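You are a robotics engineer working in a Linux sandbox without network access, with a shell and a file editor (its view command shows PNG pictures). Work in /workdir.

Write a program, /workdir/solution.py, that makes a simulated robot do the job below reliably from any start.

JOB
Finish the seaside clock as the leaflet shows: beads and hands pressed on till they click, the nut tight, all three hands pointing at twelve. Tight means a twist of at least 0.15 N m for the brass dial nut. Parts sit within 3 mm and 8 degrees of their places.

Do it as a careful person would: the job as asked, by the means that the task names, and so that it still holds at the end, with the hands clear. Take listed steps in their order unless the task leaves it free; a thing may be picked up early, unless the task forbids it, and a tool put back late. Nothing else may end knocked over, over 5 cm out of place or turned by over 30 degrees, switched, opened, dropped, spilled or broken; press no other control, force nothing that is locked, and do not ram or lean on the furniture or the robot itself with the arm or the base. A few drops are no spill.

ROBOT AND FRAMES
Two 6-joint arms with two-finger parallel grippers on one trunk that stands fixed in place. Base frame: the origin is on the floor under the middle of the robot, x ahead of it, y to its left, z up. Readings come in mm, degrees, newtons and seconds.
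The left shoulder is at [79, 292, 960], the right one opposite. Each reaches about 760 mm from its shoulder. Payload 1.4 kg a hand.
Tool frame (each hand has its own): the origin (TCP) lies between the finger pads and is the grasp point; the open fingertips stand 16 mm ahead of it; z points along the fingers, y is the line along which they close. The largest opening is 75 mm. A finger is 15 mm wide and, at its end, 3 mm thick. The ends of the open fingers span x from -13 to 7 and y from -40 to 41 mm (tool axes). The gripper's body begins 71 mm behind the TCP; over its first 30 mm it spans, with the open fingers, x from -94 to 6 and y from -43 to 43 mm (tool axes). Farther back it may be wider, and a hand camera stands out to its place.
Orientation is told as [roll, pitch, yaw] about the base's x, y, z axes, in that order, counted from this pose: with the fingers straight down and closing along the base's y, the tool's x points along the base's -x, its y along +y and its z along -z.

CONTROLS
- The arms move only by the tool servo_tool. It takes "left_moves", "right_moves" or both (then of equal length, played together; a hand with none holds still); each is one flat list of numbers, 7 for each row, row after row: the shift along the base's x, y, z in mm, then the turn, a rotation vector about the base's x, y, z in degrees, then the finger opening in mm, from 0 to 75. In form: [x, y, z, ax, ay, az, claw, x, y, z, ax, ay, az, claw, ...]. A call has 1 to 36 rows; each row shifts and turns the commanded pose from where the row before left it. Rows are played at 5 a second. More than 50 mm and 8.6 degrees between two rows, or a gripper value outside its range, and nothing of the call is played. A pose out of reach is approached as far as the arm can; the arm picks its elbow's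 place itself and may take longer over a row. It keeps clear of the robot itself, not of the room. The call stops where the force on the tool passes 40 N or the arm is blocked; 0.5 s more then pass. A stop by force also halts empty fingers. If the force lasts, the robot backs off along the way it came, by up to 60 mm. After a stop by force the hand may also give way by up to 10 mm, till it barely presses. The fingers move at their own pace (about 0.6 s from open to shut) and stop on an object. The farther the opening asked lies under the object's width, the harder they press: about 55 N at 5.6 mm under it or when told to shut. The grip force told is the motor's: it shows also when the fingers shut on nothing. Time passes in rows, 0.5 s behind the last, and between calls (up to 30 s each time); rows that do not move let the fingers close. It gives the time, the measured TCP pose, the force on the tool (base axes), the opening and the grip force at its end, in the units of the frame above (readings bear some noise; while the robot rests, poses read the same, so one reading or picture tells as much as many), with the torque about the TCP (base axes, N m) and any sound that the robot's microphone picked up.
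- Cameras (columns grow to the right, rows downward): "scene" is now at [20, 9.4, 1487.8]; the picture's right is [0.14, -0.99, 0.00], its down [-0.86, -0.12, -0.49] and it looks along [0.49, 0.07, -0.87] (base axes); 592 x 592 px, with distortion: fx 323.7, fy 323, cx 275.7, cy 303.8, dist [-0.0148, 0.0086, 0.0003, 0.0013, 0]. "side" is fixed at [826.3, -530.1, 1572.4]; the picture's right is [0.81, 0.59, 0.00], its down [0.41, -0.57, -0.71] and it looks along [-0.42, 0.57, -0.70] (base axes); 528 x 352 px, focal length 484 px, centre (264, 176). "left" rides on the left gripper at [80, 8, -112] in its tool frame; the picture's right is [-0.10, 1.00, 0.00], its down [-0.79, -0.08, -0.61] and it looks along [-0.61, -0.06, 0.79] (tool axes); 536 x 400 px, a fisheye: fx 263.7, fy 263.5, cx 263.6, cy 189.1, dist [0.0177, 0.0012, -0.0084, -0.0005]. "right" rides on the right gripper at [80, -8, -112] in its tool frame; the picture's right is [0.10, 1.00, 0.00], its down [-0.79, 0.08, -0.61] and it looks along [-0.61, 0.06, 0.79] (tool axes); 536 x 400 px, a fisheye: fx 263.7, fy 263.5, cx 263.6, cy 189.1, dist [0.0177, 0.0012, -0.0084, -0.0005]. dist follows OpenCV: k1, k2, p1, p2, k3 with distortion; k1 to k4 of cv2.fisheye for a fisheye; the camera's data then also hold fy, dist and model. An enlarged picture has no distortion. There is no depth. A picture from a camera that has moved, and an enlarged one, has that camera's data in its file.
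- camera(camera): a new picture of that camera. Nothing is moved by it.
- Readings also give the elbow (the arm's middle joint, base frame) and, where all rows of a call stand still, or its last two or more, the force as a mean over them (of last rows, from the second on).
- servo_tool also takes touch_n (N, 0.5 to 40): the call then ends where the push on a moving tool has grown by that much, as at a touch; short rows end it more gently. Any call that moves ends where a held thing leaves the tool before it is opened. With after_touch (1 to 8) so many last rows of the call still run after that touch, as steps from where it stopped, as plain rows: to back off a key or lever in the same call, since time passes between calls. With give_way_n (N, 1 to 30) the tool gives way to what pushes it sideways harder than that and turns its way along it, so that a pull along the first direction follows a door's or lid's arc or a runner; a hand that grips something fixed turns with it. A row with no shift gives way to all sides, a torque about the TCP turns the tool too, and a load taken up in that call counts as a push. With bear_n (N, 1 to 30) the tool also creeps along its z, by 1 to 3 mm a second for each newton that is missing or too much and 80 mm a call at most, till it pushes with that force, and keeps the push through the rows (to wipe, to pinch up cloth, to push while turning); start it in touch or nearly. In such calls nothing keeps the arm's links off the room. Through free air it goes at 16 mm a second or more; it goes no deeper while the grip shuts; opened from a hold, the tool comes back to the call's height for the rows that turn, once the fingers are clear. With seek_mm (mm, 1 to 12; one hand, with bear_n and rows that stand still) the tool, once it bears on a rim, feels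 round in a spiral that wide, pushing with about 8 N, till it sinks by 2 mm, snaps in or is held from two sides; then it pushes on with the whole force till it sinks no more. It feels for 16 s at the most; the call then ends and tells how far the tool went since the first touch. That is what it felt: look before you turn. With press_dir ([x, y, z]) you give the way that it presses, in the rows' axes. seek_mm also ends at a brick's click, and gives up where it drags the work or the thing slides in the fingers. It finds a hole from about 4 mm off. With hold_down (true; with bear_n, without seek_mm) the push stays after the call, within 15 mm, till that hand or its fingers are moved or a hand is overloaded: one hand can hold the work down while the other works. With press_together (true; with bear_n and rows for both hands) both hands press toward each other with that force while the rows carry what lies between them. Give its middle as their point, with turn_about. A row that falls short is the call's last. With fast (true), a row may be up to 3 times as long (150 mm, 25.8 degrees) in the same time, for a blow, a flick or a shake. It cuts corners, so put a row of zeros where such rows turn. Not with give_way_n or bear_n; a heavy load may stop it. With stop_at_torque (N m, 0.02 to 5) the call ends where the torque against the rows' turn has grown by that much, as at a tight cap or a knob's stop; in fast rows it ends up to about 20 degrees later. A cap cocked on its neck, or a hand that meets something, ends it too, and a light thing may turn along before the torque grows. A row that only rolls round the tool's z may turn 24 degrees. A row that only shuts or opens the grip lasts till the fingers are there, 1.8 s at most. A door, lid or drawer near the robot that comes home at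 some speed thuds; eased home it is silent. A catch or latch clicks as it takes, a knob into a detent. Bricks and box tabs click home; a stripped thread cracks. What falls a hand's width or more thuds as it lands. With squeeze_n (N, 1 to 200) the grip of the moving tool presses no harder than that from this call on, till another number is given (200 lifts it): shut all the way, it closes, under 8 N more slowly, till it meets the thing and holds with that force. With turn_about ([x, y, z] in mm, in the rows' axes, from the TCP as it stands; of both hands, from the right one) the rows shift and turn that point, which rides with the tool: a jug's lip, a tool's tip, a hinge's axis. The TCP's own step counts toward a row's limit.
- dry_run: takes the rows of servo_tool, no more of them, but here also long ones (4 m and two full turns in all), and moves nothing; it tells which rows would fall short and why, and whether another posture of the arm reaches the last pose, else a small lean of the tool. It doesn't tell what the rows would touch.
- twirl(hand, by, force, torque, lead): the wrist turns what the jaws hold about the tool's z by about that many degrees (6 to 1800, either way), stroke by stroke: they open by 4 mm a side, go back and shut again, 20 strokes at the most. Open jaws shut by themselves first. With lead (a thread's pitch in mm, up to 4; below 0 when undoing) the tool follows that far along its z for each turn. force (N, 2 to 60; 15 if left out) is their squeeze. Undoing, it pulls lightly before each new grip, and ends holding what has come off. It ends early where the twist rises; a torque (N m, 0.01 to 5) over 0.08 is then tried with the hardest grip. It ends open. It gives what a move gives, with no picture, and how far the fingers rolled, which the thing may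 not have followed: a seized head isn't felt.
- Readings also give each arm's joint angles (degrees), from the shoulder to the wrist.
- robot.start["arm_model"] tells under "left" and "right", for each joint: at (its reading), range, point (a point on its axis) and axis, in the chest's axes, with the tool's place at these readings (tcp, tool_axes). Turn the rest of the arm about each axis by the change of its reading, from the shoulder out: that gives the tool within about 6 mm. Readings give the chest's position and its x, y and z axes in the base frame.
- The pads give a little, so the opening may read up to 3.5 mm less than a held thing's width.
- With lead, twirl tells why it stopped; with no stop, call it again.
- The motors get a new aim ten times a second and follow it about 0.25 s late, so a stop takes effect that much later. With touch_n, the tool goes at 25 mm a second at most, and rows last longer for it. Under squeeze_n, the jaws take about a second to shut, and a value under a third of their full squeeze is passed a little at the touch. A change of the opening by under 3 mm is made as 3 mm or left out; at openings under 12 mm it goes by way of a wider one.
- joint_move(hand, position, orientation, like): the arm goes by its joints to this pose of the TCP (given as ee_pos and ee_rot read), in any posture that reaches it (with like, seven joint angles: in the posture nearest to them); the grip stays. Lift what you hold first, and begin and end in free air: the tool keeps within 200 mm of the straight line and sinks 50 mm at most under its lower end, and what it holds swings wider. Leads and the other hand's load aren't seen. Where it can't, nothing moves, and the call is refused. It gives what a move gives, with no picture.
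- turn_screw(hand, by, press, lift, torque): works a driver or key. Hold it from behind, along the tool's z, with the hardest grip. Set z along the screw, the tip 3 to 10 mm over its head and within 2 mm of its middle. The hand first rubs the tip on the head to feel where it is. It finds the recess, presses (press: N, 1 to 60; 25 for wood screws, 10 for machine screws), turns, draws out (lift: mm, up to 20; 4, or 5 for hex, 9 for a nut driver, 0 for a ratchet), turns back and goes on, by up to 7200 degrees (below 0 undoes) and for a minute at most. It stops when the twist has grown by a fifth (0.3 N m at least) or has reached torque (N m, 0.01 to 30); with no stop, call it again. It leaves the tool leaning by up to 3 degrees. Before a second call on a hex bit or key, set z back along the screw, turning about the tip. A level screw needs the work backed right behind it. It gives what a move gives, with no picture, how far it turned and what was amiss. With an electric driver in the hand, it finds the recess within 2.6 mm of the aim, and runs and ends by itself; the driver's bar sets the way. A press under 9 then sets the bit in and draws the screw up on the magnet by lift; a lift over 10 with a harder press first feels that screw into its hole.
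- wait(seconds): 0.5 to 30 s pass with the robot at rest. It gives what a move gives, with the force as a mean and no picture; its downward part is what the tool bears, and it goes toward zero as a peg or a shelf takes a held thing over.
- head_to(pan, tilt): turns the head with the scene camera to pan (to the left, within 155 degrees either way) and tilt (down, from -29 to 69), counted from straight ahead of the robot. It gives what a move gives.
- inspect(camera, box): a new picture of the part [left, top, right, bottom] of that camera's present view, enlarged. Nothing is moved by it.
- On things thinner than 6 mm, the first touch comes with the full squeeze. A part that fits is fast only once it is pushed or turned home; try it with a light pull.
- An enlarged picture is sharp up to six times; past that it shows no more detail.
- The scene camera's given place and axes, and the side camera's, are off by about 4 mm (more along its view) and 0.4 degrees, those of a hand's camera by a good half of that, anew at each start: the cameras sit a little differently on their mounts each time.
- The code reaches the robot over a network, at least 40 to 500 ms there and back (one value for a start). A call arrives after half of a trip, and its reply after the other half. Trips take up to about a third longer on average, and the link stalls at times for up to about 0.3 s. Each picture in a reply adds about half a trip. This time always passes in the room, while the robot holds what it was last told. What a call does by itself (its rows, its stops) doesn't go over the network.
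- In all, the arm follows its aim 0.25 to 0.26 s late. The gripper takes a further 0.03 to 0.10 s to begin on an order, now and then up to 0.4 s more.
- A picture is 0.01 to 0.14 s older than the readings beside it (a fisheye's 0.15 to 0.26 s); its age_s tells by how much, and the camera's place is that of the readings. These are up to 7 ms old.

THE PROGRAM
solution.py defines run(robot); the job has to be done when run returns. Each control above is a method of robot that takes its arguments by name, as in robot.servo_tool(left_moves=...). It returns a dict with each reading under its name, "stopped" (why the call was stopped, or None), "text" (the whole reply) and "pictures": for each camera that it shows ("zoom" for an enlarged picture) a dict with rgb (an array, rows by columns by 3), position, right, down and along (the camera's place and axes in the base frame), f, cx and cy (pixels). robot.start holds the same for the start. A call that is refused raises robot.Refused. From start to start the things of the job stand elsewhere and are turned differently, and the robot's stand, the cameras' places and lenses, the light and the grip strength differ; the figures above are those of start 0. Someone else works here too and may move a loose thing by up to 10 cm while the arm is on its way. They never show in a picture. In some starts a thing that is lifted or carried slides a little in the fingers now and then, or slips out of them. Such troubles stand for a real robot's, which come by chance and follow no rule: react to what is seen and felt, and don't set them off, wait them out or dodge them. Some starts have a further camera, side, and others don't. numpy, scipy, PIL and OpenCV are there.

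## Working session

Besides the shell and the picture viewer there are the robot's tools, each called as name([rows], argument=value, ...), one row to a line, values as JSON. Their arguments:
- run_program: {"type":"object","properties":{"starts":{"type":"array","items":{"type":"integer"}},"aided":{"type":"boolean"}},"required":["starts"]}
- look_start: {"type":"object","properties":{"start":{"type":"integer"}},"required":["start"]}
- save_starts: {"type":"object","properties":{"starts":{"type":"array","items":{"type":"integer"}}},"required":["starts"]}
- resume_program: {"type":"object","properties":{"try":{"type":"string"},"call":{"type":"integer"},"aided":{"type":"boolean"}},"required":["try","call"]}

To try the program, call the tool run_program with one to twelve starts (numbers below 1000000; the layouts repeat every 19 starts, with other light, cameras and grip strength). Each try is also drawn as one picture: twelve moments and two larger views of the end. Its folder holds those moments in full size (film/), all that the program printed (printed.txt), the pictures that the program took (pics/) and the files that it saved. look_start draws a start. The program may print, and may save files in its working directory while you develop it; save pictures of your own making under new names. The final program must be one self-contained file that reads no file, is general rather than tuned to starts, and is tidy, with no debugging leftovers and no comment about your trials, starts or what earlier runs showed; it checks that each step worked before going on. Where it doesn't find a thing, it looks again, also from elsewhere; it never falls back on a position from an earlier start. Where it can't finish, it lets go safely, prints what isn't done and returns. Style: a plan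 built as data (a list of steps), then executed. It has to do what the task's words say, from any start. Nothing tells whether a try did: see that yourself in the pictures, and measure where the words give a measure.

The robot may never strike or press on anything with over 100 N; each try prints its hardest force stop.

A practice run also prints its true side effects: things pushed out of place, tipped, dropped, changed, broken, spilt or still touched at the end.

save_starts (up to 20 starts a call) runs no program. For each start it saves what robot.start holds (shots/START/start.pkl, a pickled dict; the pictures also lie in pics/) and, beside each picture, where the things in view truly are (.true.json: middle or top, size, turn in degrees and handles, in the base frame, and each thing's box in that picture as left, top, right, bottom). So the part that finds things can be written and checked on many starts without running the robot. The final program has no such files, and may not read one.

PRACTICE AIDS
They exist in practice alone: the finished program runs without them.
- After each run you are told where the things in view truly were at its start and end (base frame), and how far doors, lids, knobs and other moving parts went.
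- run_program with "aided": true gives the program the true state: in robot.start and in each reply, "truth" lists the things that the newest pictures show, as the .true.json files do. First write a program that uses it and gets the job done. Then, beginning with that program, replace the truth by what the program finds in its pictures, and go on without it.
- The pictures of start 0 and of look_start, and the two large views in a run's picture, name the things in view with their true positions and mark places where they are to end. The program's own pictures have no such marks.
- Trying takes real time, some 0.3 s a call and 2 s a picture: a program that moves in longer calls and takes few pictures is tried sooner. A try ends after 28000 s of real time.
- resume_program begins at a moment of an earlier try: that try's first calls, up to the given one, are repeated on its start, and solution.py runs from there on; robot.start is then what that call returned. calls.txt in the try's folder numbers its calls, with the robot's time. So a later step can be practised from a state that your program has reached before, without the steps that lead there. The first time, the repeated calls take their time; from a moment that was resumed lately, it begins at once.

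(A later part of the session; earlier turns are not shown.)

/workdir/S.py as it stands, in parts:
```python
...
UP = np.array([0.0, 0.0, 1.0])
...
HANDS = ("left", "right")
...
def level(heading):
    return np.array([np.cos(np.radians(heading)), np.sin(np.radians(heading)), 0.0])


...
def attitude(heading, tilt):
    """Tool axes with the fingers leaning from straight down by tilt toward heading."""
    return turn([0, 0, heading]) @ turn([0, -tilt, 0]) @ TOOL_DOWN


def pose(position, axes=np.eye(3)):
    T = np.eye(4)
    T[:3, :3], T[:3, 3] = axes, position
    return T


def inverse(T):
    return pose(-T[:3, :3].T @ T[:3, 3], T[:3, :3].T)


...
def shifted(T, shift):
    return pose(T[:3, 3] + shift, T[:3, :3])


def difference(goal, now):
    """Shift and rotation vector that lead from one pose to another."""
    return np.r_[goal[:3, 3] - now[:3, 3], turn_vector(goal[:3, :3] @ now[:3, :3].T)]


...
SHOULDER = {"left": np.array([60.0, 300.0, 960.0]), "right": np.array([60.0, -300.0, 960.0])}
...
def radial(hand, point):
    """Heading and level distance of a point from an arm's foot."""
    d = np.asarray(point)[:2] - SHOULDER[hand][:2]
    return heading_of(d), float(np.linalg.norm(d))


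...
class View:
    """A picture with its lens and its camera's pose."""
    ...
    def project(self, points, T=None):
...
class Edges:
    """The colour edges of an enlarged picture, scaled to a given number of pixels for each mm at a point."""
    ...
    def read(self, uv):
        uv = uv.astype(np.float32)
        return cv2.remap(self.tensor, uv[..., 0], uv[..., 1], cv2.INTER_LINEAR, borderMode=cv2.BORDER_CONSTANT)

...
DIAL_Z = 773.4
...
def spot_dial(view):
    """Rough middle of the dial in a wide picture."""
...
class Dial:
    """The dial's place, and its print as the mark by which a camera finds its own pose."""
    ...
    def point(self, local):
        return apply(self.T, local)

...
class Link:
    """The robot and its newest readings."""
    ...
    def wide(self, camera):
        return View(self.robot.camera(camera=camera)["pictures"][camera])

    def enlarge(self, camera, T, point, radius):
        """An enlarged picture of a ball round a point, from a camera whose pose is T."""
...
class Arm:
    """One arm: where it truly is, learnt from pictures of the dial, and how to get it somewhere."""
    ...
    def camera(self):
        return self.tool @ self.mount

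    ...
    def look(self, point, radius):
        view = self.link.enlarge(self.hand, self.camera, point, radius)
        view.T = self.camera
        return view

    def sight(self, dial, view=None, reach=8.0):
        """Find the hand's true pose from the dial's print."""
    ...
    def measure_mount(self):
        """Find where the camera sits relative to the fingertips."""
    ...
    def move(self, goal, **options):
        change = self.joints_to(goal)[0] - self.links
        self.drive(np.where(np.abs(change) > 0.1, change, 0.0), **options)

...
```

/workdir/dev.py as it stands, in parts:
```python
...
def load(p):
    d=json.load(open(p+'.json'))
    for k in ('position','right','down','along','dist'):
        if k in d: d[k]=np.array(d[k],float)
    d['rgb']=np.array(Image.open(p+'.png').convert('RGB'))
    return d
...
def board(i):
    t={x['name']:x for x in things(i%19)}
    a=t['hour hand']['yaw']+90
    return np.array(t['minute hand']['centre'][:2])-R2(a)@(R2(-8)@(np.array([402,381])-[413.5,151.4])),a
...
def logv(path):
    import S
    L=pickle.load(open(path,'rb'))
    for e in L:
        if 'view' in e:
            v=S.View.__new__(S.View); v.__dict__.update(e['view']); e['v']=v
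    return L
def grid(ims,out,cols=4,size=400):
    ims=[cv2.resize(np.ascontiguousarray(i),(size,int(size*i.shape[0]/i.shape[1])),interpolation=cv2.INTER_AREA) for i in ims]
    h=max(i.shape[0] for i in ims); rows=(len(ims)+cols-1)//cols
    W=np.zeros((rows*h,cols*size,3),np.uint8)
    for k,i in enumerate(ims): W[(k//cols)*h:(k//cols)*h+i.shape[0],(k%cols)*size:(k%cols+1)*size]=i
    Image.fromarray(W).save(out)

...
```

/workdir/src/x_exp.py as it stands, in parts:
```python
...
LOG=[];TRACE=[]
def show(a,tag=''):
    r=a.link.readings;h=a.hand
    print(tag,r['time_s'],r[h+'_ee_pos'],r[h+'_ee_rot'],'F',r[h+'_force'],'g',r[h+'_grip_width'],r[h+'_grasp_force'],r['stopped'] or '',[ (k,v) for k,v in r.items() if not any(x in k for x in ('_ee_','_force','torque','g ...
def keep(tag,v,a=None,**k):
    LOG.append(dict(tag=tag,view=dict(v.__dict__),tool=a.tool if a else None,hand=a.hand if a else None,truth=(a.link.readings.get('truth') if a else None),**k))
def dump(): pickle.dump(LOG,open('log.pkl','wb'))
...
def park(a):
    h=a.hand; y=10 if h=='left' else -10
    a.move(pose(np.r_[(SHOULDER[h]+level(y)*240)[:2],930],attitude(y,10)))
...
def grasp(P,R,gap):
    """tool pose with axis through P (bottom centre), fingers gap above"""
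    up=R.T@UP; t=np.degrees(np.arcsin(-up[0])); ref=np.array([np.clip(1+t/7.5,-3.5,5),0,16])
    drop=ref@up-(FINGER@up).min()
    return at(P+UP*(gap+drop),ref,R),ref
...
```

View /workdir/runs/013_start0/film.png

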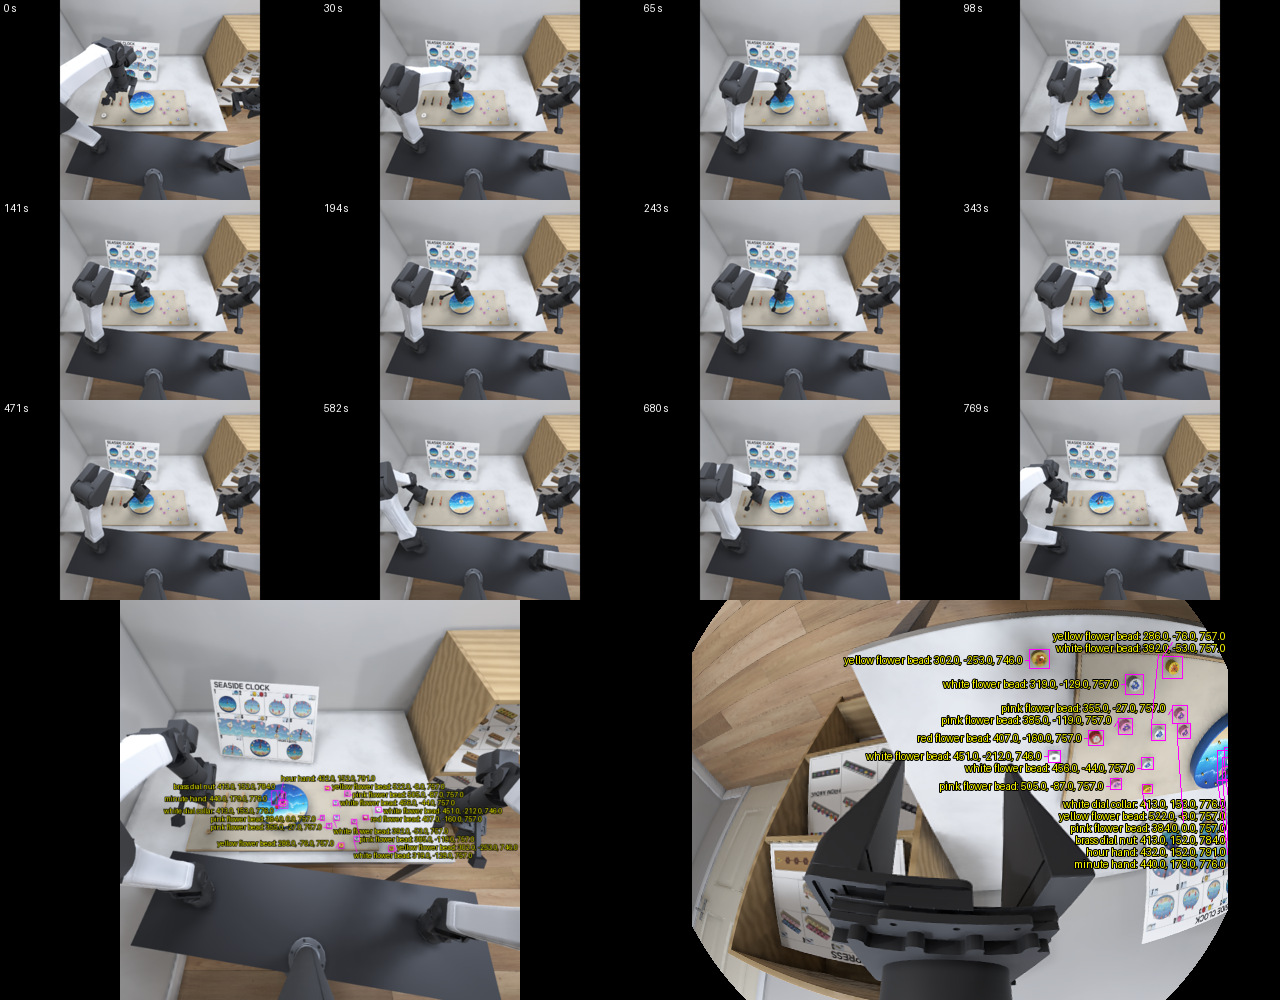

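```bash
cd /workdir && rm -f runs/00[5-9]*/log.pkl && python - <<'EOF'
s=open('src/x_exp.py').read()
s=s.replace("LOG.append(dict(tag=tag,view=dict(v.__dict__),","LOG.append(dict(tag=tag,view=dict(v.__dict__,rgb=cv2.imencode('.jpg',np.ascontiguousarray(v.rgb),[1,96,cv2.IMWRITE_JPEG_SAMPLING_FACTOR,cv2.IMWRITE_JPEG_SAMPLING_FACTOR_444])[1]),")
open('src/x_exp.py','w').write(s)
s=open('dev.py').read()
s=s.replace("e['v']=v\n","e['v']=v\n            if v.rgb.ndim<3: v.rgb=cv2.imdecode(v.rgb,1)\n")
open('dev.py','w').write(s)
EOF
cat > exp_run.py <<'EOF'

def park2(a):
    h=a.hand; y=35 if h=='left' else -35
    a.move(pose(np.r_[(SHOULDER[h]+level(y)*190)[:2],1000],attitude(y,5)))
def run(robot):
  try:
    link=Link(robot); arms={h:Arm(link,h) for h in HANDS}
    for a in arms.values():
        park(a); m=a.mount[:3,3].copy()
        try: a.measure_mount()
        except Trouble as e: print(e)
        print(a.hand,'mount',(a.mount[:3,3]-m).round(2)); park2(a); show(a)
    v=link.wide('scene'); D=spot_dial(v); keep('wide',v,a); sv=link.enlarge('scene',v.T,D,115); T0=sv.T.copy(); dial=Dial(sv,D); keep('dial',sv,T=dial.T)
    truth=robot.camera(camera='scene')['truth']; LOG.append(dict(tag='truth',truth=truth))
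    fix=sv.T@inverse(T0); D=dial.T[:3,3]
    for y in (-360,-180,0,160,300):
        for x in (-125,50):
            t=link.enlarge('scene',v.T,dial.point([x,y,-22]),125); t.T=fix@t.T; keep('tile',t)
    for a in arms.values():
        s=1 if a.hand=='left' else -1
        y,r=radial(a.hand,D); a.claw=75
        for rr,z,t,da,dy in ((min(r-20,480),110,15,0,0),(max(r-230,280),120,25,0,0),(min(r-40,430),90,10,0,25),(min(r-40,420),110,15,25,-25),(300,110,20,40,-35)):
            P=SHOULDER[a.hand]+level(y+s*da)*rr; P[2]=DIAL_Z+z
            try: a.move(pose(P,attitude(y+dy*s,t)))
            except Trouble as e: print(e)
            T0=a.tool; v=a.look(D,140 if not a.sightings else 112)
            ok=a.sight(dial,v,reach=12 if a.sightings else 40); print(a.hand,ok,difference(a.tool,T0).round(1)); keep('cal',v,a)
        if a.hand=='left':
            jobs=[('hour',dial.point([-9,296,-14.4])),('minute',dial.point([-9,231,-14.4])),('second',dial.point([-9,166,-14.4])),('collar',dial.point([-105,274,-15]))]
            jobs+=[(t['name'],np.array(t['centre'],float)-UP*4) for t in truth if 'nut' in t['name']]
        else:
            seen=set(); jobs=[]
            for t in truth:
                if 'bead' in t['name'] and (t['tilt']!=0 or t['name'] not in seen):
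                    if t['tilt']==0: seen.add(t['name'])
                    jobs.append((t['name']+' %d'%t['tilt'],np.array(t['centre'],float)-UP*5))
        for name,P in jobs:
            y,r=radial(a.hand,P); tilt=float(np.clip((r-450)/4,0 if r<280 else 10,35))
            if r>630: continue
            hub=name in('hour','minute','second')
            if hub: y=dial.heading
            g,ref=grasp(P,attitude(y,tilt),2); a.claw=60 if not hub else 40
            try:
                a.move(shifted(g,[0,0,75])); a.move(shifted(g,[0,0,30]))
                keep(name,a.look(P+level(y)*25,55) if hub else a.look(P+UP*5,28),a,P=P)
                a.move(shifted(g,[0,0,75]))
            except Trouble as e: print(name,e)
        park2(a)
  finally: dump()
EOF
cat src/[a-e]_*.py src/x_exp.py exp_run.py > solution.py; cat src/[a-e]_*.py > S.py
```

```text
(no output)
```

run_program(starts=[19,22,24,29,31,37], aided=true)

```text
start 19: the program ran to its end; ended at 157 s after 99 calls; force stops 0; side effects: none; picture: runs/014_start19/film.png
truly, at the start (base frame, mm): white dial collar middle [273.0, 404.0, 761.0], turned -82.0 degrees; red flower bead middle [407.0, -160.0, 757.0], turned -82.0 degrees; pink flower bead middle [355.0, -27.0, 757.0], turned -65.0 degrees; white flower bead middle [456.0, -44.0, 757.0], turned -82.0 degrees; yellow flower bead middle [302.0, -253.0, 746.0], turned 39.0 degrees; white flower bead middle [392.0, -53.0, 757.0], turned -82.0 degrees; pink flower bead middle [505.0, -87.0, 757.0], turned -175.0 degrees; yellow flower bead middle [522.0, -8.0, 757.0], turned 152.0 degrees; pink flower bead middle [385.0, -119.0, 757.0], turned 171.0 degrees; white flower bead middle [319.0, -129.0, 757.0], turned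 -80.0 degrees; yellow flower bead middle [286.0, -76.0, 757.0], turned 147.0 degrees; white flower bead middle [451.0, -212.0, 746.0], turned 70.0 degrees; pink flower bead middle [385.0, 0.0, 757.0], turned -82.0 degrees; brass dial nut middle [257.0, 253.0, 755.0], turned 163.0 degrees; hour hand middle [382.0, 444.0, 762.0], turned -82.0 degrees; minute hand middle [402.0, 381.0, 762.0], turned -82.0 degrees
truly, at the end (base frame, mm): white dial collar middle [273.0, 404.0, 761.0], turned -82.0 degrees; red flower bead middle [407.0, -160.0, 757.0], turned -82.0 degrees; pink flower bead middle [355.0, -27.0, 757.0], turned -65.0 degrees; white flower bead middle [456.0, -44.0, 757.0], turned -82.0 degrees; yellow flower bead middle [302.0, -253.0, 746.0], turned 39.0 degrees; white flower bead middle [392.0, -53.0, 757.0], turned -82.0 degrees; pink flower bead middle [505.0, -87.0, 757.0], turned -175.0 degrees; yellow flower bead middle [522.0, -8.0, 757.0], turned 152.0 degrees; pink flower bead middle [385.0, -119.0, 757.0], turned 171.0 degrees; white flower bead middle [319.0, -129.0, 757.0], turned -80.0 degrees; yellow flower bead middle [286.0, -76.0, 757.0], turned 147.0 degrees; white flower bead middle [451.0, -212.0, 746.0], turned 70.0 degrees; pink flower bead middle [385.0, 0.0, 757.0], turned -82.0 degrees; brass dial nut middle [257.0, 253.0, 755.0], turned 163.0 degrees; hour hand middle [382.0, 444.0, 762.0], turned -82.0 degrees; minute hand middle [402.0, 381.0, 762.0], turned -82.0 degrees
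left mount [0.21 2.44 1.82]
 13.9 [214.3, 408.8, 999.6] [-0.1, -4.9, 35.3] F [0.6, -0.3, -2.7] g 35.2 0.2  
right mount [ 3.21 -0.39 -0.51]
 28.1 [212.2, -410.2, 999.8] [-0.7, -5.3, -35.8] F [0.7, 0.3, -1.3] g 34.8 0.1  
left True [-3.4  3.2 -3.   3.7  1.4 -0.3]
left True [ 0.6  0.1 -2.5  0.3 -0.   0.2]
left True [-0.   0.5 -0.1 -0.1  0.2  0.1]
left True [ 0.2 -1.2  1.1 -0.3 -0.1  0.1]
left True [ 0.5 -0.6 -1.1 -0.2 -0.   0.1]
right True [-5.2  1.8 -1.9 -0.6 -2.4  0.4]
right True [-1.7 -0.5  2.   0.2 -0.8 -0.1]
right True [ 1.2 -0.9  0.   0.1 -0.1 -0.3]
right True [ 1.   0.8  2.7  0.4 -0.  -0.1]
right True [ 0.4 -0.1  1.5  0.3 -0.2 -0. ]

start 22: the program ran to its end; ended at 118 s after 93 calls; force stops 0; side effects: none; picture: runs/014_start22/film.png
truly, at the start (base frame, mm): white dial collar middle [359.0, 335.0, 761.0], turned -100.0 degrees; red flower bead middle [264.0, -252.0, 757.0], turned 49.0 degrees; pink flower bead middle [203.0, 26.0, 746.0], turned 137.0 degrees; white flower bead middle [370.0, -141.0, 757.0], turned -66.0 degrees; yellow flower bead middle [218.0, -272.0, 749.0], turned -9.0 degrees; white flower bead middle [300.0, -133.0, 757.0], turned 6.0 degrees; pink flower bead middle [421.0, -192.0, 757.0], turned -125.0 degrees; yellow flower bead middle [403.0, -95.0, 757.0], turned -100.0 degrees; pink flower bead middle [290.0, -178.0, 757.0], turned 173.0 degrees; white flower bead middle [241.0, -210.0, 757.0], turned 15.0 degrees; yellow flower bead middle [195.0, -106.0, 746.0], turned -93.0 degrees; white flower bead middle [375.0, -254.0, 757.0], turned -100.0 degrees; pink flower bead middle [357.0, -81.0, 757.0], turned -1.0 degrees; brass dial nut middle [270.0, 264.0, 751.0], turned 25.0 degrees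; hour hand middle [476.0, 339.0, 762.0], turned -100.0 degrees; minute hand middle [474.0, 274.0, 762.0], turned -100.0 degrees
truly, at the end (base frame, mm): white dial collar middle [359.0, 335.0, 761.0], turned -100.0 degrees; red flower bead middle [264.0, -252.0, 757.0], turned 49.0 degrees; pink flower bead middle [203.0, 26.0, 746.0], turned 137.0 degrees; white flower bead middle [370.0, -141.0, 757.0], turned -66.0 degrees; yellow flower bead middle [218.0, -272.0, 749.0], turned -9.0 degrees; white flower bead middle [300.0, -133.0, 757.0], turned 6.0 degrees; pink flower bead middle [421.0, -192.0, 757.0], turned -125.0 degrees; yellow flower bead middle [403.0, -95.0, 757.0], turned -100.0 degrees; pink flower bead middle [290.0, -178.0, 757.0], turned 173.0 degrees; white flower bead middle [241.0, -210.0, 757.0], turned 15.0 degrees; yellow flower bead middle [195.0, -106.0, 746.0], turned -93.0 degrees; white flower bead middle [375.0, -254.0, 757.0], turned -100.0 degrees; pink flower bead middle [357.0, -81.0, 757.0], turned -1.0 degrees; brass dial nut middle [270.0, 264.0, 751.0], turned 25.0 degrees; hour hand middle [476.0, 339.0, 762.0], turned -100.0 degrees; minute hand middle [474.0, 274.0, 762.0], turned -100.0 degrees
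left mount [ 2.58  3.24 -2.81]
 9.4 [214.0, 409.2, 999.0] [0.1, -5.3, 35.8] F [2.2, 0.6, 0.2] g 60.5 0.1  
right mount [ 2.17 -0.93 -1.07]
 19.0 [214.5, -407.1, 997.2] [0.7, -4.9, -35.3] F [0.8, 0.8, -0.9] g 60.0 0.1  
left True [ 4.4 -2.8  3.5  0.3 -3.6 -4.1]
left True [ 1.5 -0.4  4.4 -0.2 -1.2 -0.1]
left True [ 0.2  1.7 -3.1 -0.2  0.3 -0. ]
left True [-0.6 -0.1  0.3 -0.  -0.2 -0. ]
left True [-1.  -1.1  0.  -0.1 -0.2  0. ]
right True [ 5.3  5.7 -1.5 -2.6 -2.1  1.3]
right True [-0.8 -0.6 -1.6 -1.2 -0.  -0.1]
right True [ 0.4 -0.2  0.5  0.2 -0.1 -0.1]
right True [0.2 0.6 1.5 0.2 0.2 0. ]
right True [ 0.4  0.1  0.7  0.2 -0.1 -0. ]
pink flower bead 180 the right arm was stopped: right hand out of reach, approached as far as the arm can
yellow flower bead 88 the right arm was stopped: right hand out of reach, approached as far as the arm can

start 24: the program ran to its end; ended at 124 s after 95 calls; force stops 0; side effects: none; picture: runs/014_start24/film.png
truly, at the start (base frame, mm): white dial collar middle [451.0, 222.0, 761.0], turned -90.0 degrees; red flower bead middle [488.0, -369.0, 757.0], turned -2.0 degrees; pink flower bead middle [366.0, -223.0, 746.0], turned 100.0 degrees; white flower bead middle [619.0, -250.0, 757.0], turned -5.0 degrees; yellow flower bead middle [464.0, -436.0, 746.0], turned 108.0 degrees; white flower bead middle [504.0, -247.0, 757.0], turned -90.0 degrees; pink flower bead middle [527.0, -341.0, 757.0], turned 167.0 degrees; yellow flower bead middle [547.0, -180.0, 757.0], turned 35.0 degrees; pink flower bead middle [491.0, -327.0, 757.0], turned 26.0 degrees; white flower bead middle [419.0, -352.0, 757.0], turned -123.0 degrees; yellow flower bead middle [439.0, -247.0, 757.0], turned -90.0 degrees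; white flower bead middle [598.0, -420.0, 746.0], turned 96.0 degrees; pink flower bead middle [508.0, -211.0, 757.0], turned 11.0 degrees; brass dial nut middle [388.0, 51.0, 755.0], turned 173.0 degrees; hour hand middle [565.0, 246.0, 762.0], turned -90.0 degrees; minute hand middle [575.0, 181.0, 762.0], turned -90.0 degrees
truly, at the end (base frame, mm): white dial collar middle [451.0, 222.0, 761.0], turned -90.0 degrees; red flower bead middle [488.0, -369.0, 757.0], turned -2.0 degrees; pink flower bead middle [366.0, -223.0, 746.0], turned 100.0 degrees; white flower bead middle [615.0, -332.0, 757.0], turned -10.0 degrees; yellow flower bead middle [464.0, -436.0, 746.0], turned 108.0 degrees; white flower bead middle [504.0, -247.0, 757.0], turned -90.0 degrees; pink flower bead middle [527.0, -341.0, 757.0], turned 167.0 degrees; yellow flower bead middle [547.0, -180.0, 757.0], turned 35.0 degrees; pink flower bead middle [491.0, -327.0, 757.0], turned 26.0 degrees; white flower bead middle [419.0, -352.0, 757.0], turned -123.0 degrees; yellow flower bead middle [439.0, -247.0, 757.0], turned -90.0 degrees; white flower bead middle [598.0, -420.0, 746.0], turned 96.0 degrees; pink flower bead middle [508.0, -211.0, 757.0], turned 11.0 degrees; brass dial nut middle [388.0, 51.0, 755.0], turned 173.0 degrees; hour hand middle [565.0, 246.0, 762.0], turned -90.0 degrees; minute hand middle [575.0, 181.0, 762.0], turned -90.0 degrees
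left mount [-1.7   2.19 -1.25]
 10.4 [214.9, 407.9, 995.7] [0.2, -4.3, 35.5] F [1.7, -0.5, -2.1] g 60.5 0.0  
right mount [ 0.68  1.93 -0.19]
 19.4 [215.7, -405.4, 1001.1] [0.8, -5.1, -35.9] F [0.0, 1.2, -1.6] g 60.2 0.1  
left True [ 7.7  2.4 -3.6  1.   1.6  3.1]
left True [-0.   0.8 -2.1  0.   0.2 -0.4]
left True [ 0.9 -0.6  2.   0.1 -0.4  0.3]
left True [ 1.3 -1.8  3.  -0.7  0.3  0.2]
left True [ 1.  -1.   0.5 -0.4 -0.3  0.1]
right True [ 7.5 -5.  -0.8 -1.2  0.4 -2.3]
right True [-0.5 -4.6 -1.8  0.1  0.2  0.1]
right True [ 0.8  1.   0.5 -0.2 -0.3 -0.3]
right True [ 1.5 -1.1  1.7  0.6  0.2 -0.1]
right True [ 0.3 -0.  -0.5  0.2 -0.2 -0. ]

start 29: the program crashed; ended at 27 s after 18 calls; force stops 0; side effects: none; picture: runs/014_start29/film.png
truly, at the start (base frame, mm): white dial collar middle [319.0, 275.0, 761.0], turned -91.0 degrees; red flower bead middle [346.0, -353.0, 746.0], turned 82.0 degrees; pink flower bead middle [321.0, -137.0, 757.0], turned 27.0 degrees; white flower bead middle [462.0, -193.0, 757.0], turned -70.0 degrees; yellow flower bead middle [296.0, -318.0, 757.0], turned -53.0 degrees; white flower bead middle [365.0, -195.0, 757.0], turned -91.0 degrees; pink flower bead middle [472.0, -275.0, 757.0], turned -7.0 degrees; yellow flower bead middle [431.0, -143.0, 757.0], turned -91.0 degrees; pink flower bead middle [364.0, -249.0, 757.0], turned -91.0 degrees; white flower bead middle [329.0, -254.0, 757.0], turned -12.0 degrees; yellow flower bead middle [232.0, -179.0, 751.0], turned -123.0 degrees; white flower bead middle [404.0, -362.0, 746.0], turned 80.0 degrees; pink flower bead middle [379.0, -146.0, 757.0], turned -75.0 degrees; brass dial nut middle [339.0, 212.0, 755.0], turned 7.0 degrees; hour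 hand middle [434.0, 297.0, 762.0], turned -91.0 degrees; minute hand middle [443.0, 232.0, 762.0], turned -91.0 degrees
truly, at the end (base frame, mm): white dial collar middle [319.0, 275.0, 761.0], turned -91.0 degrees; red flower bead middle [346.0, -353.0, 746.0], turned 82.0 degrees; pink flower bead middle [321.0, -137.0, 757.0], turned 27.0 degrees; white flower bead middle [462.0, -193.0, 757.0], turned -70.0 degrees; yellow flower bead middle [296.0, -318.0, 757.0], turned -53.0 degrees; white flower bead middle [365.0, -195.0, 757.0], turned -91.0 degrees; pink flower bead middle [472.0, -275.0, 757.0], turned -7.0 degrees; yellow flower bead middle [431.0, -143.0, 757.0], turned -91.0 degrees; pink flower bead middle [364.0, -249.0, 757.0], turned -91.0 degrees; white flower bead middle [329.0, -254.0, 757.0], turned -12.0 degrees; yellow flower bead middle [232.0, -179.0, 751.0], turned -123.0 degrees; white flower bead middle [404.0, -362.0, 746.0], turned 80.0 degrees; pink flower bead middle [379.0, -146.0, 757.0], turned -75.0 degrees; brass dial nut middle [339.0, 212.0, 755.0], turned 7.0 degrees; hour hand middle [434.0, 297.0, 762.0], turned -91.0 degrees; minute hand middle [443.0, 232.0, 762.0], turned -91.0 degrees
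left mount [-0.1  -0.16  2.68]
 12.8 [213.2, 408.2, 996.1] [0.3, -4.4, 35.2] F [-0.2, -1.2, -2.8] g 60.1 0.0  
right mount [-0.22  2.85 -1.17]
 25.6 [216.1, -407.1, 999.4] [0.8, -5.1, -35.7] F [1.1, 1.1, -0.9] g 59.9 0.1  
Traceback (most recent call last):
  File "solution.py", line 813, in run
    v=link.wide('scene'); D=spot_dial(v); keep('wide',v,a); sv=link.enlarge('scene',v.T,D,115); T0=sv.T.copy(); dial=Dial(sv,D); keep('dial',sv,T=dial.T)
                                                                                                                     ~~~~^^^^^^
  File "solution.py", line 365, in __init__
    self.T = self._find_pins(view, rough)
             ~~~~~~~~~~~~~~~^^^^^^^^^^^^^
  File "solution.py", line 403, in _find_pins
    raise LookupError("the dial's pins are not all in view")
LookupError: the dial's pins are not all in view

start 31: the program ran to its end; ended at 104 s after 91 calls; force stops 0; side effects: none; picture: runs/014_start31/film.png
truly, at the start (base frame, mm): white dial collar middle [270.0, 432.0, 761.0], turned -81.0 degrees; red flower bead middle [453.0, -185.0, 746.0], turned 78.0 degrees; pink flower bead middle [355.0, 30.0, 757.0], turned -19.0 degrees; white flower bead middle [488.0, -25.0, 757.0], turned 167.0 degrees; yellow flower bead middle [341.0, -207.0, 746.0], turned -24.0 degrees; white flower bead middle [403.0, -2.0, 757.0], turned 165.0 degrees; pink flower bead middle [460.0, -102.0, 757.0], turned 7.0 degrees; yellow flower bead middle [519.0, 42.0, 757.0], turned 69.0 degrees; pink flower bead middle [407.0, -75.0, 757.0], turned -81.0 degrees; white flower bead middle [293.0, -106.0, 757.0], turned -25.0 degrees; yellow flower bead middle [371.0, -32.0, 757.0], turned -143.0 degrees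; white flower bead middle [394.0, -193.0, 746.0], turned 8.0 degrees; pink flower bead middle [390.0, 31.0, 757.0], turned -81.0 degrees; brass dial nut middle [332.0, 292.0, 755.0], turned -83.0 degrees; hour hand middle [378.0, 475.0, 762.0], turned -81.0 degrees; minute hand middle [399.0, 413.0, 762.0], turned -81.0 degrees
truly, at the end (base frame, mm): white dial collar middle [270.0, 432.0, 761.0], turned -81.0 degrees; red flower bead middle [453.0, -185.0, 746.0], turned 78.0 degrees; pink flower bead middle [355.0, 30.0, 757.0], turned -19.0 degrees; white flower bead middle [488.0, -25.0, 757.0], turned 167.0 degrees; yellow flower bead middle [341.0, -207.0, 746.0], turned -24.0 degrees; white flower bead middle [403.0, -2.0, 757.0], turned 165.0 degrees; pink flower bead middle [460.0, -102.0, 757.0], turned 7.0 degrees; yellow flower bead middle [519.0, 42.0, 757.0], turned 69.0 degrees; pink flower bead middle [407.0, -75.0, 757.0], turned -81.0 degrees; white flower bead middle [293.0, -106.0, 757.0], turned -25.0 degrees; yellow flower bead middle [371.0, -32.0, 757.0], turned -143.0 degrees; white flower bead middle [394.0, -193.0, 746.0], turned 8.0 degrees; pink flower bead middle [390.0, 31.0, 757.0], turned -81.0 degrees; brass dial nut middle [332.0, 292.0, 755.0], turned -83.0 degrees; hour hand middle [378.0, 475.0, 762.0], turned -81.0 degrees; minute hand middle [399.0, 413.0, 762.0], turned -81.0 degrees
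left mount [ 2.78  2.03 -3.08]
 8.6 [214.3, 408.0, 996.0] [-0.3, -4.8, 34.7] F [0.2, -1.5, -3.3] g 60.2 0.1  
right mount [ 5.26  1.82 -4.01]
 16.3 [212.9, -410.6, 998.2] [-0.7, -5.2, -35.8] F [0.4, -1.5, -0.8] g 59.8 0.1  
left True [-6.9  5.2 -3.8  0.1  2.9  0.4]
left True [-0.  -0.7 -1.2 -0.   0.  -0.3]
left True [ 0.9  1.   0.3 -0.1  0.1 -0.1]
left True [ 1.5 -0.8  1.1 -0.4 -0.3  0.2]
left True [ 0.9  0.3  0.5 -0.2 -0.2  0. ]
right True [-2.2 -8.  -7.5 -1.6  2.1  3.3]
right True [ 0.1  1.7  0.2 -0.2 -0.3  0.9]
right True [ 1.1 -1.   0.6  0.1  0.1 -0.3]
right True [ 0.6  0.8  3.6  0.4 -0.1 -0.1]
right True [ 0.4  1.8  1.7  0.3 -0.2 -0.2]

start 37: the program ran to its end; ended at 135 s after 91 calls; force stops 0; side effects: none; picture: runs/014_start37/film.png
truly, at the start (base frame, mm): white dial collar middle [421.0, 348.0, 761.0], turned -87.0 degrees; red flower bead middle [538.0, -215.0, 757.0], turned 27.0 degrees; pink flower bead middle [462.0, -42.0, 757.0], turned 102.0 degrees; white flower bead middle [608.0, -131.0, 757.0], turned 109.0 degrees; yellow flower bead middle [423.0, -293.0, 746.0], turned -106.0 degrees; white flower bead middle [504.0, -117.0, 757.0], turned -87.0 degrees; pink flower bead middle [587.0, -169.0, 757.0], turned -85.0 degrees; yellow flower bead middle [600.0, -46.0, 757.0], turned 29.0 degrees; pink flower bead middle [495.0, -167.0, 757.0], turned 118.0 degrees; white flower bead middle [441.0, -194.0, 757.0], turned -99.0 degrees; yellow flower bead middle [439.0, -121.0, 757.0], turned -87.0 degrees; white flower bead middle [618.0, -292.0, 746.0], turned 60.0 degrees; pink flower bead middle [501.0, -63.0, 757.0], turned -87.0 degrees; brass dial nut middle [451.0, 293.0, 755.0], turned -26.0 degrees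; hour hand middle [533.0, 380.0, 762.0], turned -87.0 degrees; minute hand middle [547.0, 316.0, 762.0], turned -87.0 degrees
truly, at the end (base frame, mm): white dial collar middle [421.0, 348.0, 761.0], turned -87.0 degrees; red flower bead middle [538.0, -215.0, 757.0], turned 27.0 degrees; pink flower bead middle [462.0, -42.0, 757.0], turned 102.0 degrees; white flower bead middle [608.0, -131.0, 757.0], turned 109.0 degrees; yellow flower bead middle [423.0, -293.0, 746.0], turned -106.0 degrees; white flower bead middle [504.0, -117.0, 757.0], turned -87.0 degrees; pink flower bead middle [587.0, -169.0, 757.0], turned -85.0 degrees; yellow flower bead middle [600.0, -46.0, 757.0], turned 29.0 degrees; pink flower bead middle [495.0, -167.0, 757.0], turned 118.0 degrees; white flower bead middle [441.0, -194.0, 757.0], turned -99.0 degrees; yellow flower bead middle [439.0, -121.0, 757.0], turned -87.0 degrees; white flower bead middle [618.0, -292.0, 746.0], turned 60.0 degrees; pink flower bead middle [501.0, -63.0, 757.0], turned -87.0 degrees; brass dial nut middle [451.0, 293.0, 755.0], turned -26.0 degrees; hour hand middle [533.0, 380.0, 762.0], turned -87.0 degrees; minute hand middle [547.0, 316.0, 762.0], turned -87.0 degrees
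left mount [ 4.34  2.25 -4.81]
 11.1 [214.2, 406.0, 997.4] [-1.1, -5.0, 35.9] F [0.4, 0.1, -1.8] g 59.8 0.0  
right mount [ 7.39 -1.68 -6.38]
 21.7 [213.9, -407.6, 999.1] [-0.6, -4.9, -35.5] F [1.7, 1.8, -0.7] g 59.6 0.1  
left True [-0.1  0.4 -0.7  0.5 -0.5  0.4]
left True [ 0.1  1.2  1.5 -0.2 -0.1  0.2]
left True [ 1.2  1.3  0.4 -0.2  0.   0.2]
left True [ 0.8  0.7  0.8 -0.5 -0.4  0.2]
left True [ 0.2 -0.5  0.6 -0.2 -0.2  0. ]
right True [ 3.  -5.3 -4.5 -3.   1.3  2.6]
right True [ 0.7  0.1 -1.8 -0.5  0.1  0.1]
right True [ 1.2 -0.1  1.9  0.  -0.  -0.3]
right True [ 0.9  0.6  2.3  0.6 -0.3 -0.1]
right True [ 0.2  0.4  1.3  0.2 -0.4 -0.1]
```

```bash
cd /workdir && ls -la runs/014*/log.pkl && python - <<'EOF'
from dev import *
import S
ims=[]
for s in (19,22,24,29,31,37):
    f=sorted(glob.glob(f'runs/014_start{s}/pics/*.png'))
    sc=[x for x in f if 'scene' in x]
    k=f.index([x for x in sc if not os.path.basename(x).startswith('000')][0]); print(s,f[k],f[k+1])
    ims+= [load(f[k][:-4])['rgb'],load(f[k+1][:-4])['rgb']]
print(ims[1].shape)
grid(ims,'pics/a.png',4,440)
EOF
```

```text
-rw-r--r-- 1 agent agent 3264969 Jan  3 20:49 runs/014_start19/log.pkl
-rw-r--r-- 1 agent agent 3428032 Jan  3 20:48 runs/014_start22/log.pkl
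-rw-r--r-- 1 agent agent 3399112 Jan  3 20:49 runs/014_start24/log.pkl
-rw-r--r-- 1 agent agent  127879 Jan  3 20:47 runs/014_start29/log.pkl
-rw-r--r-- 1 agent agent 2972028 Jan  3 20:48 runs/014_start31/log.pkl
-rw-r--r-- 1 agent agent 3051850 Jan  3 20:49 runs/014_start37/log.pkl
19 runs/014_start19/pics/026_scene.png runs/014_start19/pics/027_zoom.png
22 runs/014_start22/pics/020_scene.png runs/014_start22/pics/021_zoom.png
24 runs/014_start24/pics/020_scene.png runs/014_start24/pics/021_zoom.png
29 runs/014_start29/pics/021_scene.png runs/014_start29/pics/022_zoom.png
31 runs/014_start31/pics/019_scene.png runs/014_start31/pics/020_zoom.png
37 runs/014_start37/pics/020_scene.png runs/014_start37/pics/021_zoom.png
(592, 592, 3)
```

View /workdir/pics/a.png

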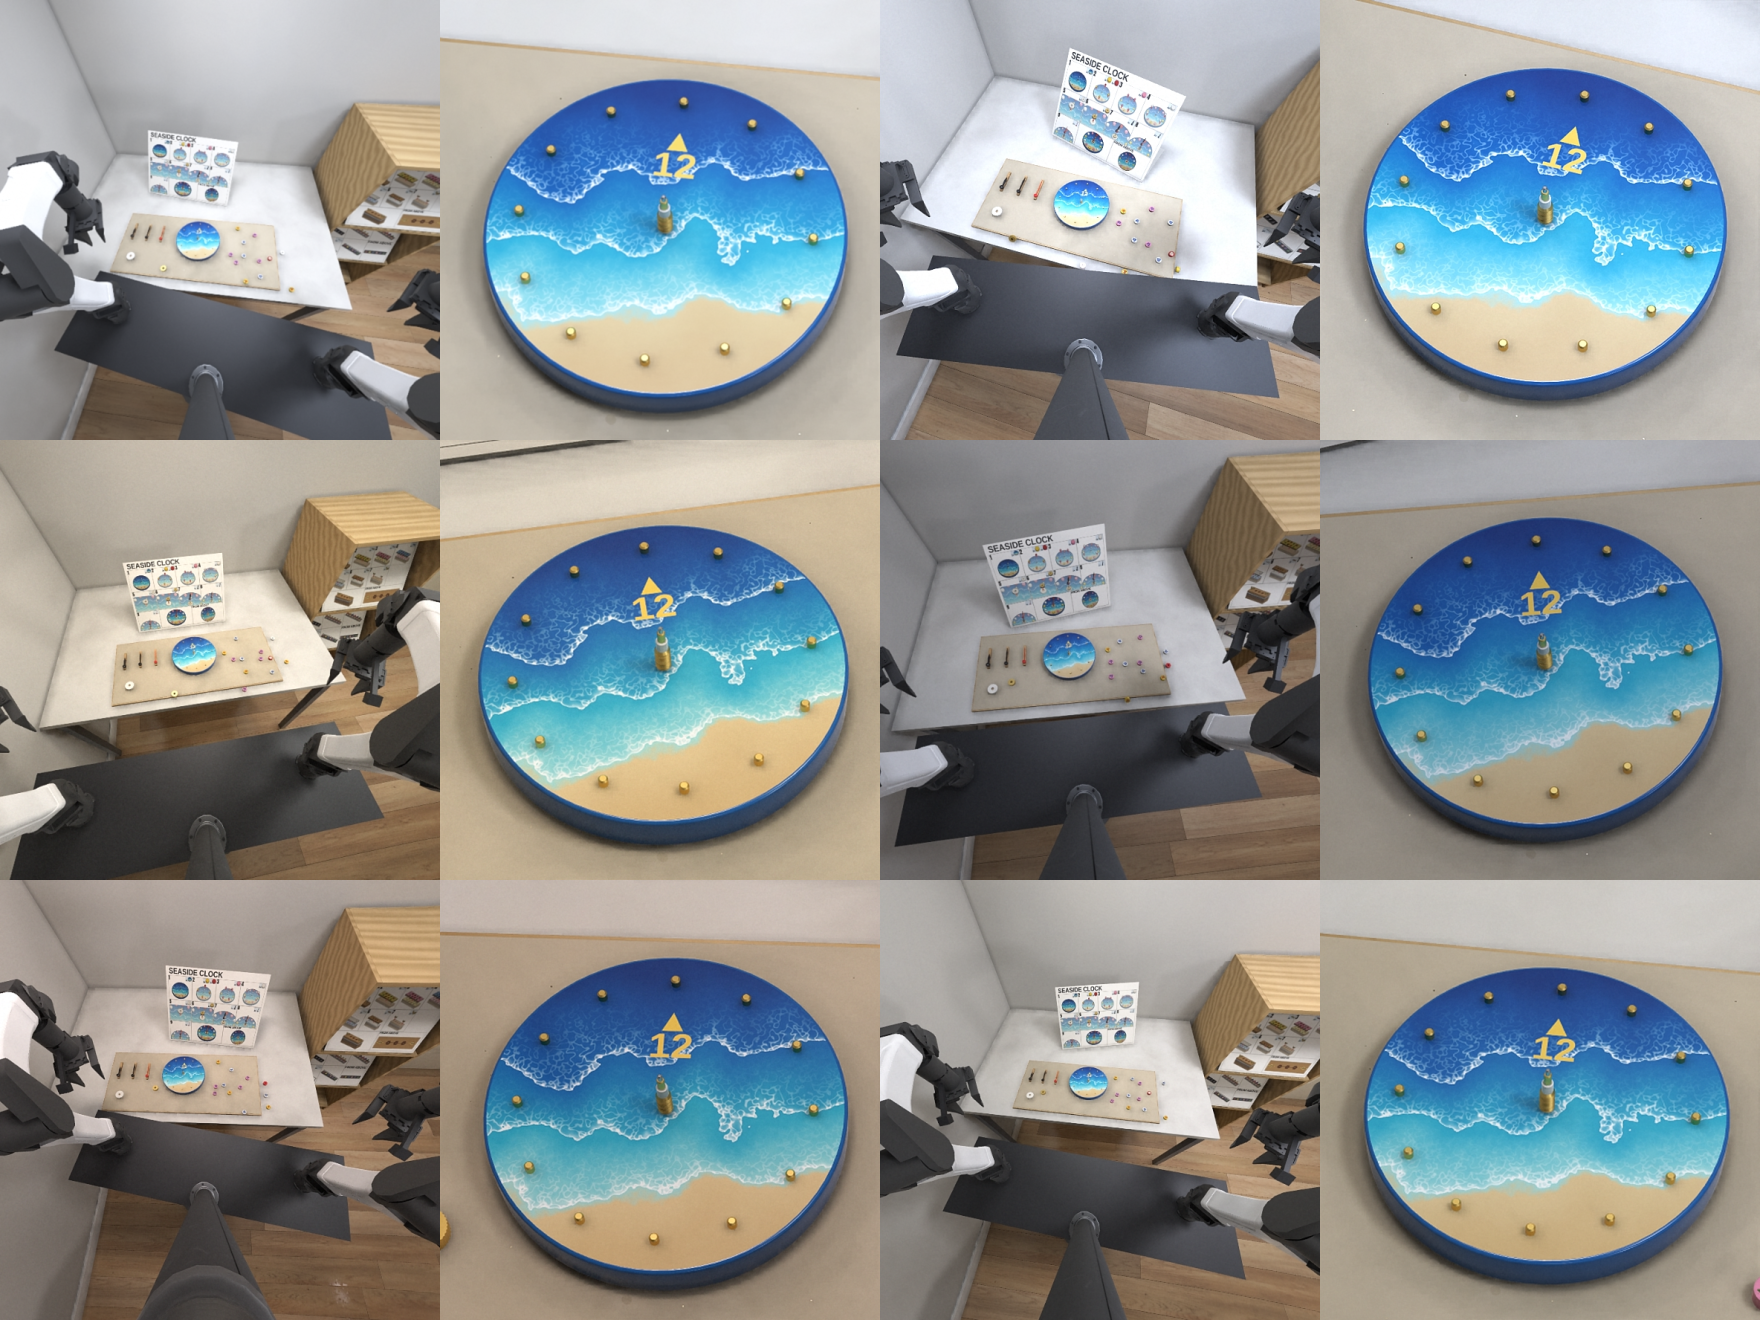

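```bash
cd /workdir && cat >> dev.py <<'EOF'
def dial_pics(d):
    f=sorted(glob.glob(d+'/pics/*.png'))
    k=f.index([x for x in f if 'scene' in x and not os.path.basename(x).startswith('000')][0])
    return load(f[k][:-4]),load(f[k+1][:-4])
EOF
python - <<'EOF'
from dev import *
import S
from S import *
np.set_printoptions(suppress=True,linewidth=200,precision=2)
orig=Edges.score
def sc(self,sh,T):
    r=orig(self,sh,T); print('%.2f'%r,end=' '); return r
Edges.score=sc
for s in (19,22,24,29,31,37):
    w,z=dial_pics(f'runs/014_start{s}'); D=spot_dial(View(w)); print(s,w['position'],D,board(s)[0],end=' ')
    try: d=Dial(View(z),D); print(d.T[:3,3],d.heading)
    except Exception as e: print(e)
Edges.score=orig
ims=[]
for s in (19,22,24,31,37):
    L=logv(f'runs/014_start{s}/log.pkl'); truth=[e for e in L if e['tag']=='truth'][0]['truth']; tiles=[e['v'] for e in L if e['tag']=='tile']
    for t in sorted(truth,key=lambda t:t['name']):
        if 'hand' in t['name']: continue
        P=np.array(t['centre'],float)
        v=min(tiles,key=lambda v:np.abs(v.project(P)-296).max()); u=v.project(P)
        im=cv2.getRectSubPix(v.rgb,(72,72),tuple(map(float,u))); im=cv2.resize(im,(128,128),interpolation=cv2.INTER_CUBIC)
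        cv2.putText(im,'%d'%t['tilt'],(2,12),0,.45,(0,0,0)); ims.append(im)
print(truth[0]); print([ (t['name'],t['size']) for t in truth])
grid(ims,'pics/a.png',14,128)
EOF
```

```text
19 [  22.9   17.9 1492.7] [410.37 148.88 773.4 ] [413.5 151.4] 0.69 0.71 0.53 0.64 0.64 0.61 0.58 0.62 0.70 0.73 0.73 0.70 [409.45 148.95 773.4 ] 8.188101831161568
22 [  14.     5.6 1482.2] [414.39  54.82 773.4 ] [413.99  52.08] 0.73 0.77 0.64 0.74 0.69 0.72 0.69 0.66 0.72 0.70 0.69 0.69 [418.12  55.51 773.4 ] -10.196063831653037
24 [  24.2  -11.6 1492.6] [560.97 -52.44 773.4 ] [554.43 -47.97] 0.12 0.19 0.23 0.55 0.54 0.50 0.52 0.48 0.60 0.65 0.67 0.58 [562.98 -52.42 773.4 ] -0.013578848834877392
29 [  17.9   -7.2 1479.6] [406.5    5.48 773.4 ] [418.44   3.43] 0.62 0.59 0.04 -0.10 -0.07 0.10 0.20 0.23 -0.07 0.38 0.67 0.66 the dial's pins are not all in view
31 [   9.4   10.7 1479.1] [408.93 183.22 773.4 ] [414.51 183.64] 0.70 0.71 0.57 0.68 0.68 0.65 0.67 0.60 0.69 0.69 0.69 0.70 [409.21 183.63 773.4 ] 9.123847999001061
37 [  18.8   11.4 1487.1] [541.72  86.14 773.4 ] [539.45  85.27] 0.65 0.66 0.46 0.56 0.55 0.52 0.54 0.50 0.58 0.63 0.63 0.64 [542.94  86.72 773.4 ] 3.468608723364085
{'name': 'white dial collar', 'centre': [421.0, 348.0, 761.0], 'size': [35.0, 35.0, 6.0], 'yaw': -87.0, 'tilt': 0, 'foot_top_z': [758.0, 764.0]}
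[('white dial collar', [35.0, 35.0, 6.0]), ('red flower bead', [18.0, 18.0, 11.0]), ('pink flower bead', [18.0, 18.0, 11.0]), ('white flower bead', [18.0, 18.0, 11.0]), ('yellow flower bead', [18.0, 18.0, 11.0]), ('white flower bead', [18.0, 18.0, 11.0]), ('pink flower bead', [18.0, 18.0, 11.0]), ('yellow flower bead', [18.0, 18.0, 11.0]), ('pink flower bead', [18.0, 18.0, 11.0]), ('white flower bead', [18.0, 18.0, 11.0]), ('yellow flower bead', [18.0, 18.0, 11.0]), ('white flower bead', [18.0, 18.0, 11.0]), ('pink flower bead', [18.0, 18.0, 11.0]), ('brass dial nut', [24.0, 24.0, 8.0]), ('hour hand', [15.0, 54.0, 6.0]), ('minute hand', [14.0, 73.0, 6.0])]
```

View /workdir/pics/a.png

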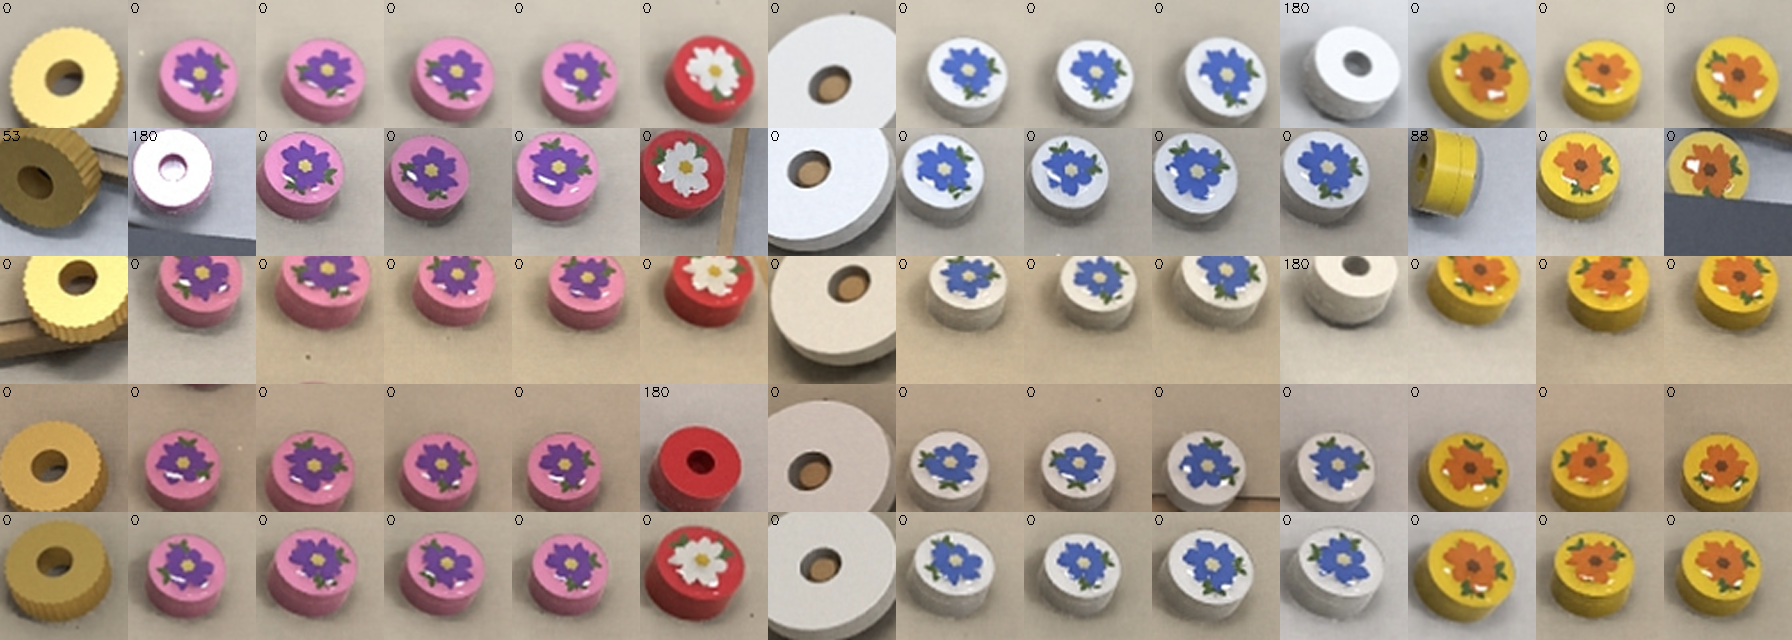

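```bash
cd /workdir && python - <<'EOF'
from dev import *
ims=[]
for s in (19,22,31):
    L=logv(f'runs/014_start{s}/log.pkl')
    es=[e for e in L if 'P' in e]
    for e in es[:5]+[e for e in es if '180' in e['tag']][:1] or es[5:6]:
        ims.append(e['v'].rgb)
    if len(ims)%6: ims.append(es[-1]['v'].rgb)
print(ims[0].shape)
grid(ims,'pics/a.png',6,330)
EOF
```

```text
(536, 536, 3)
```

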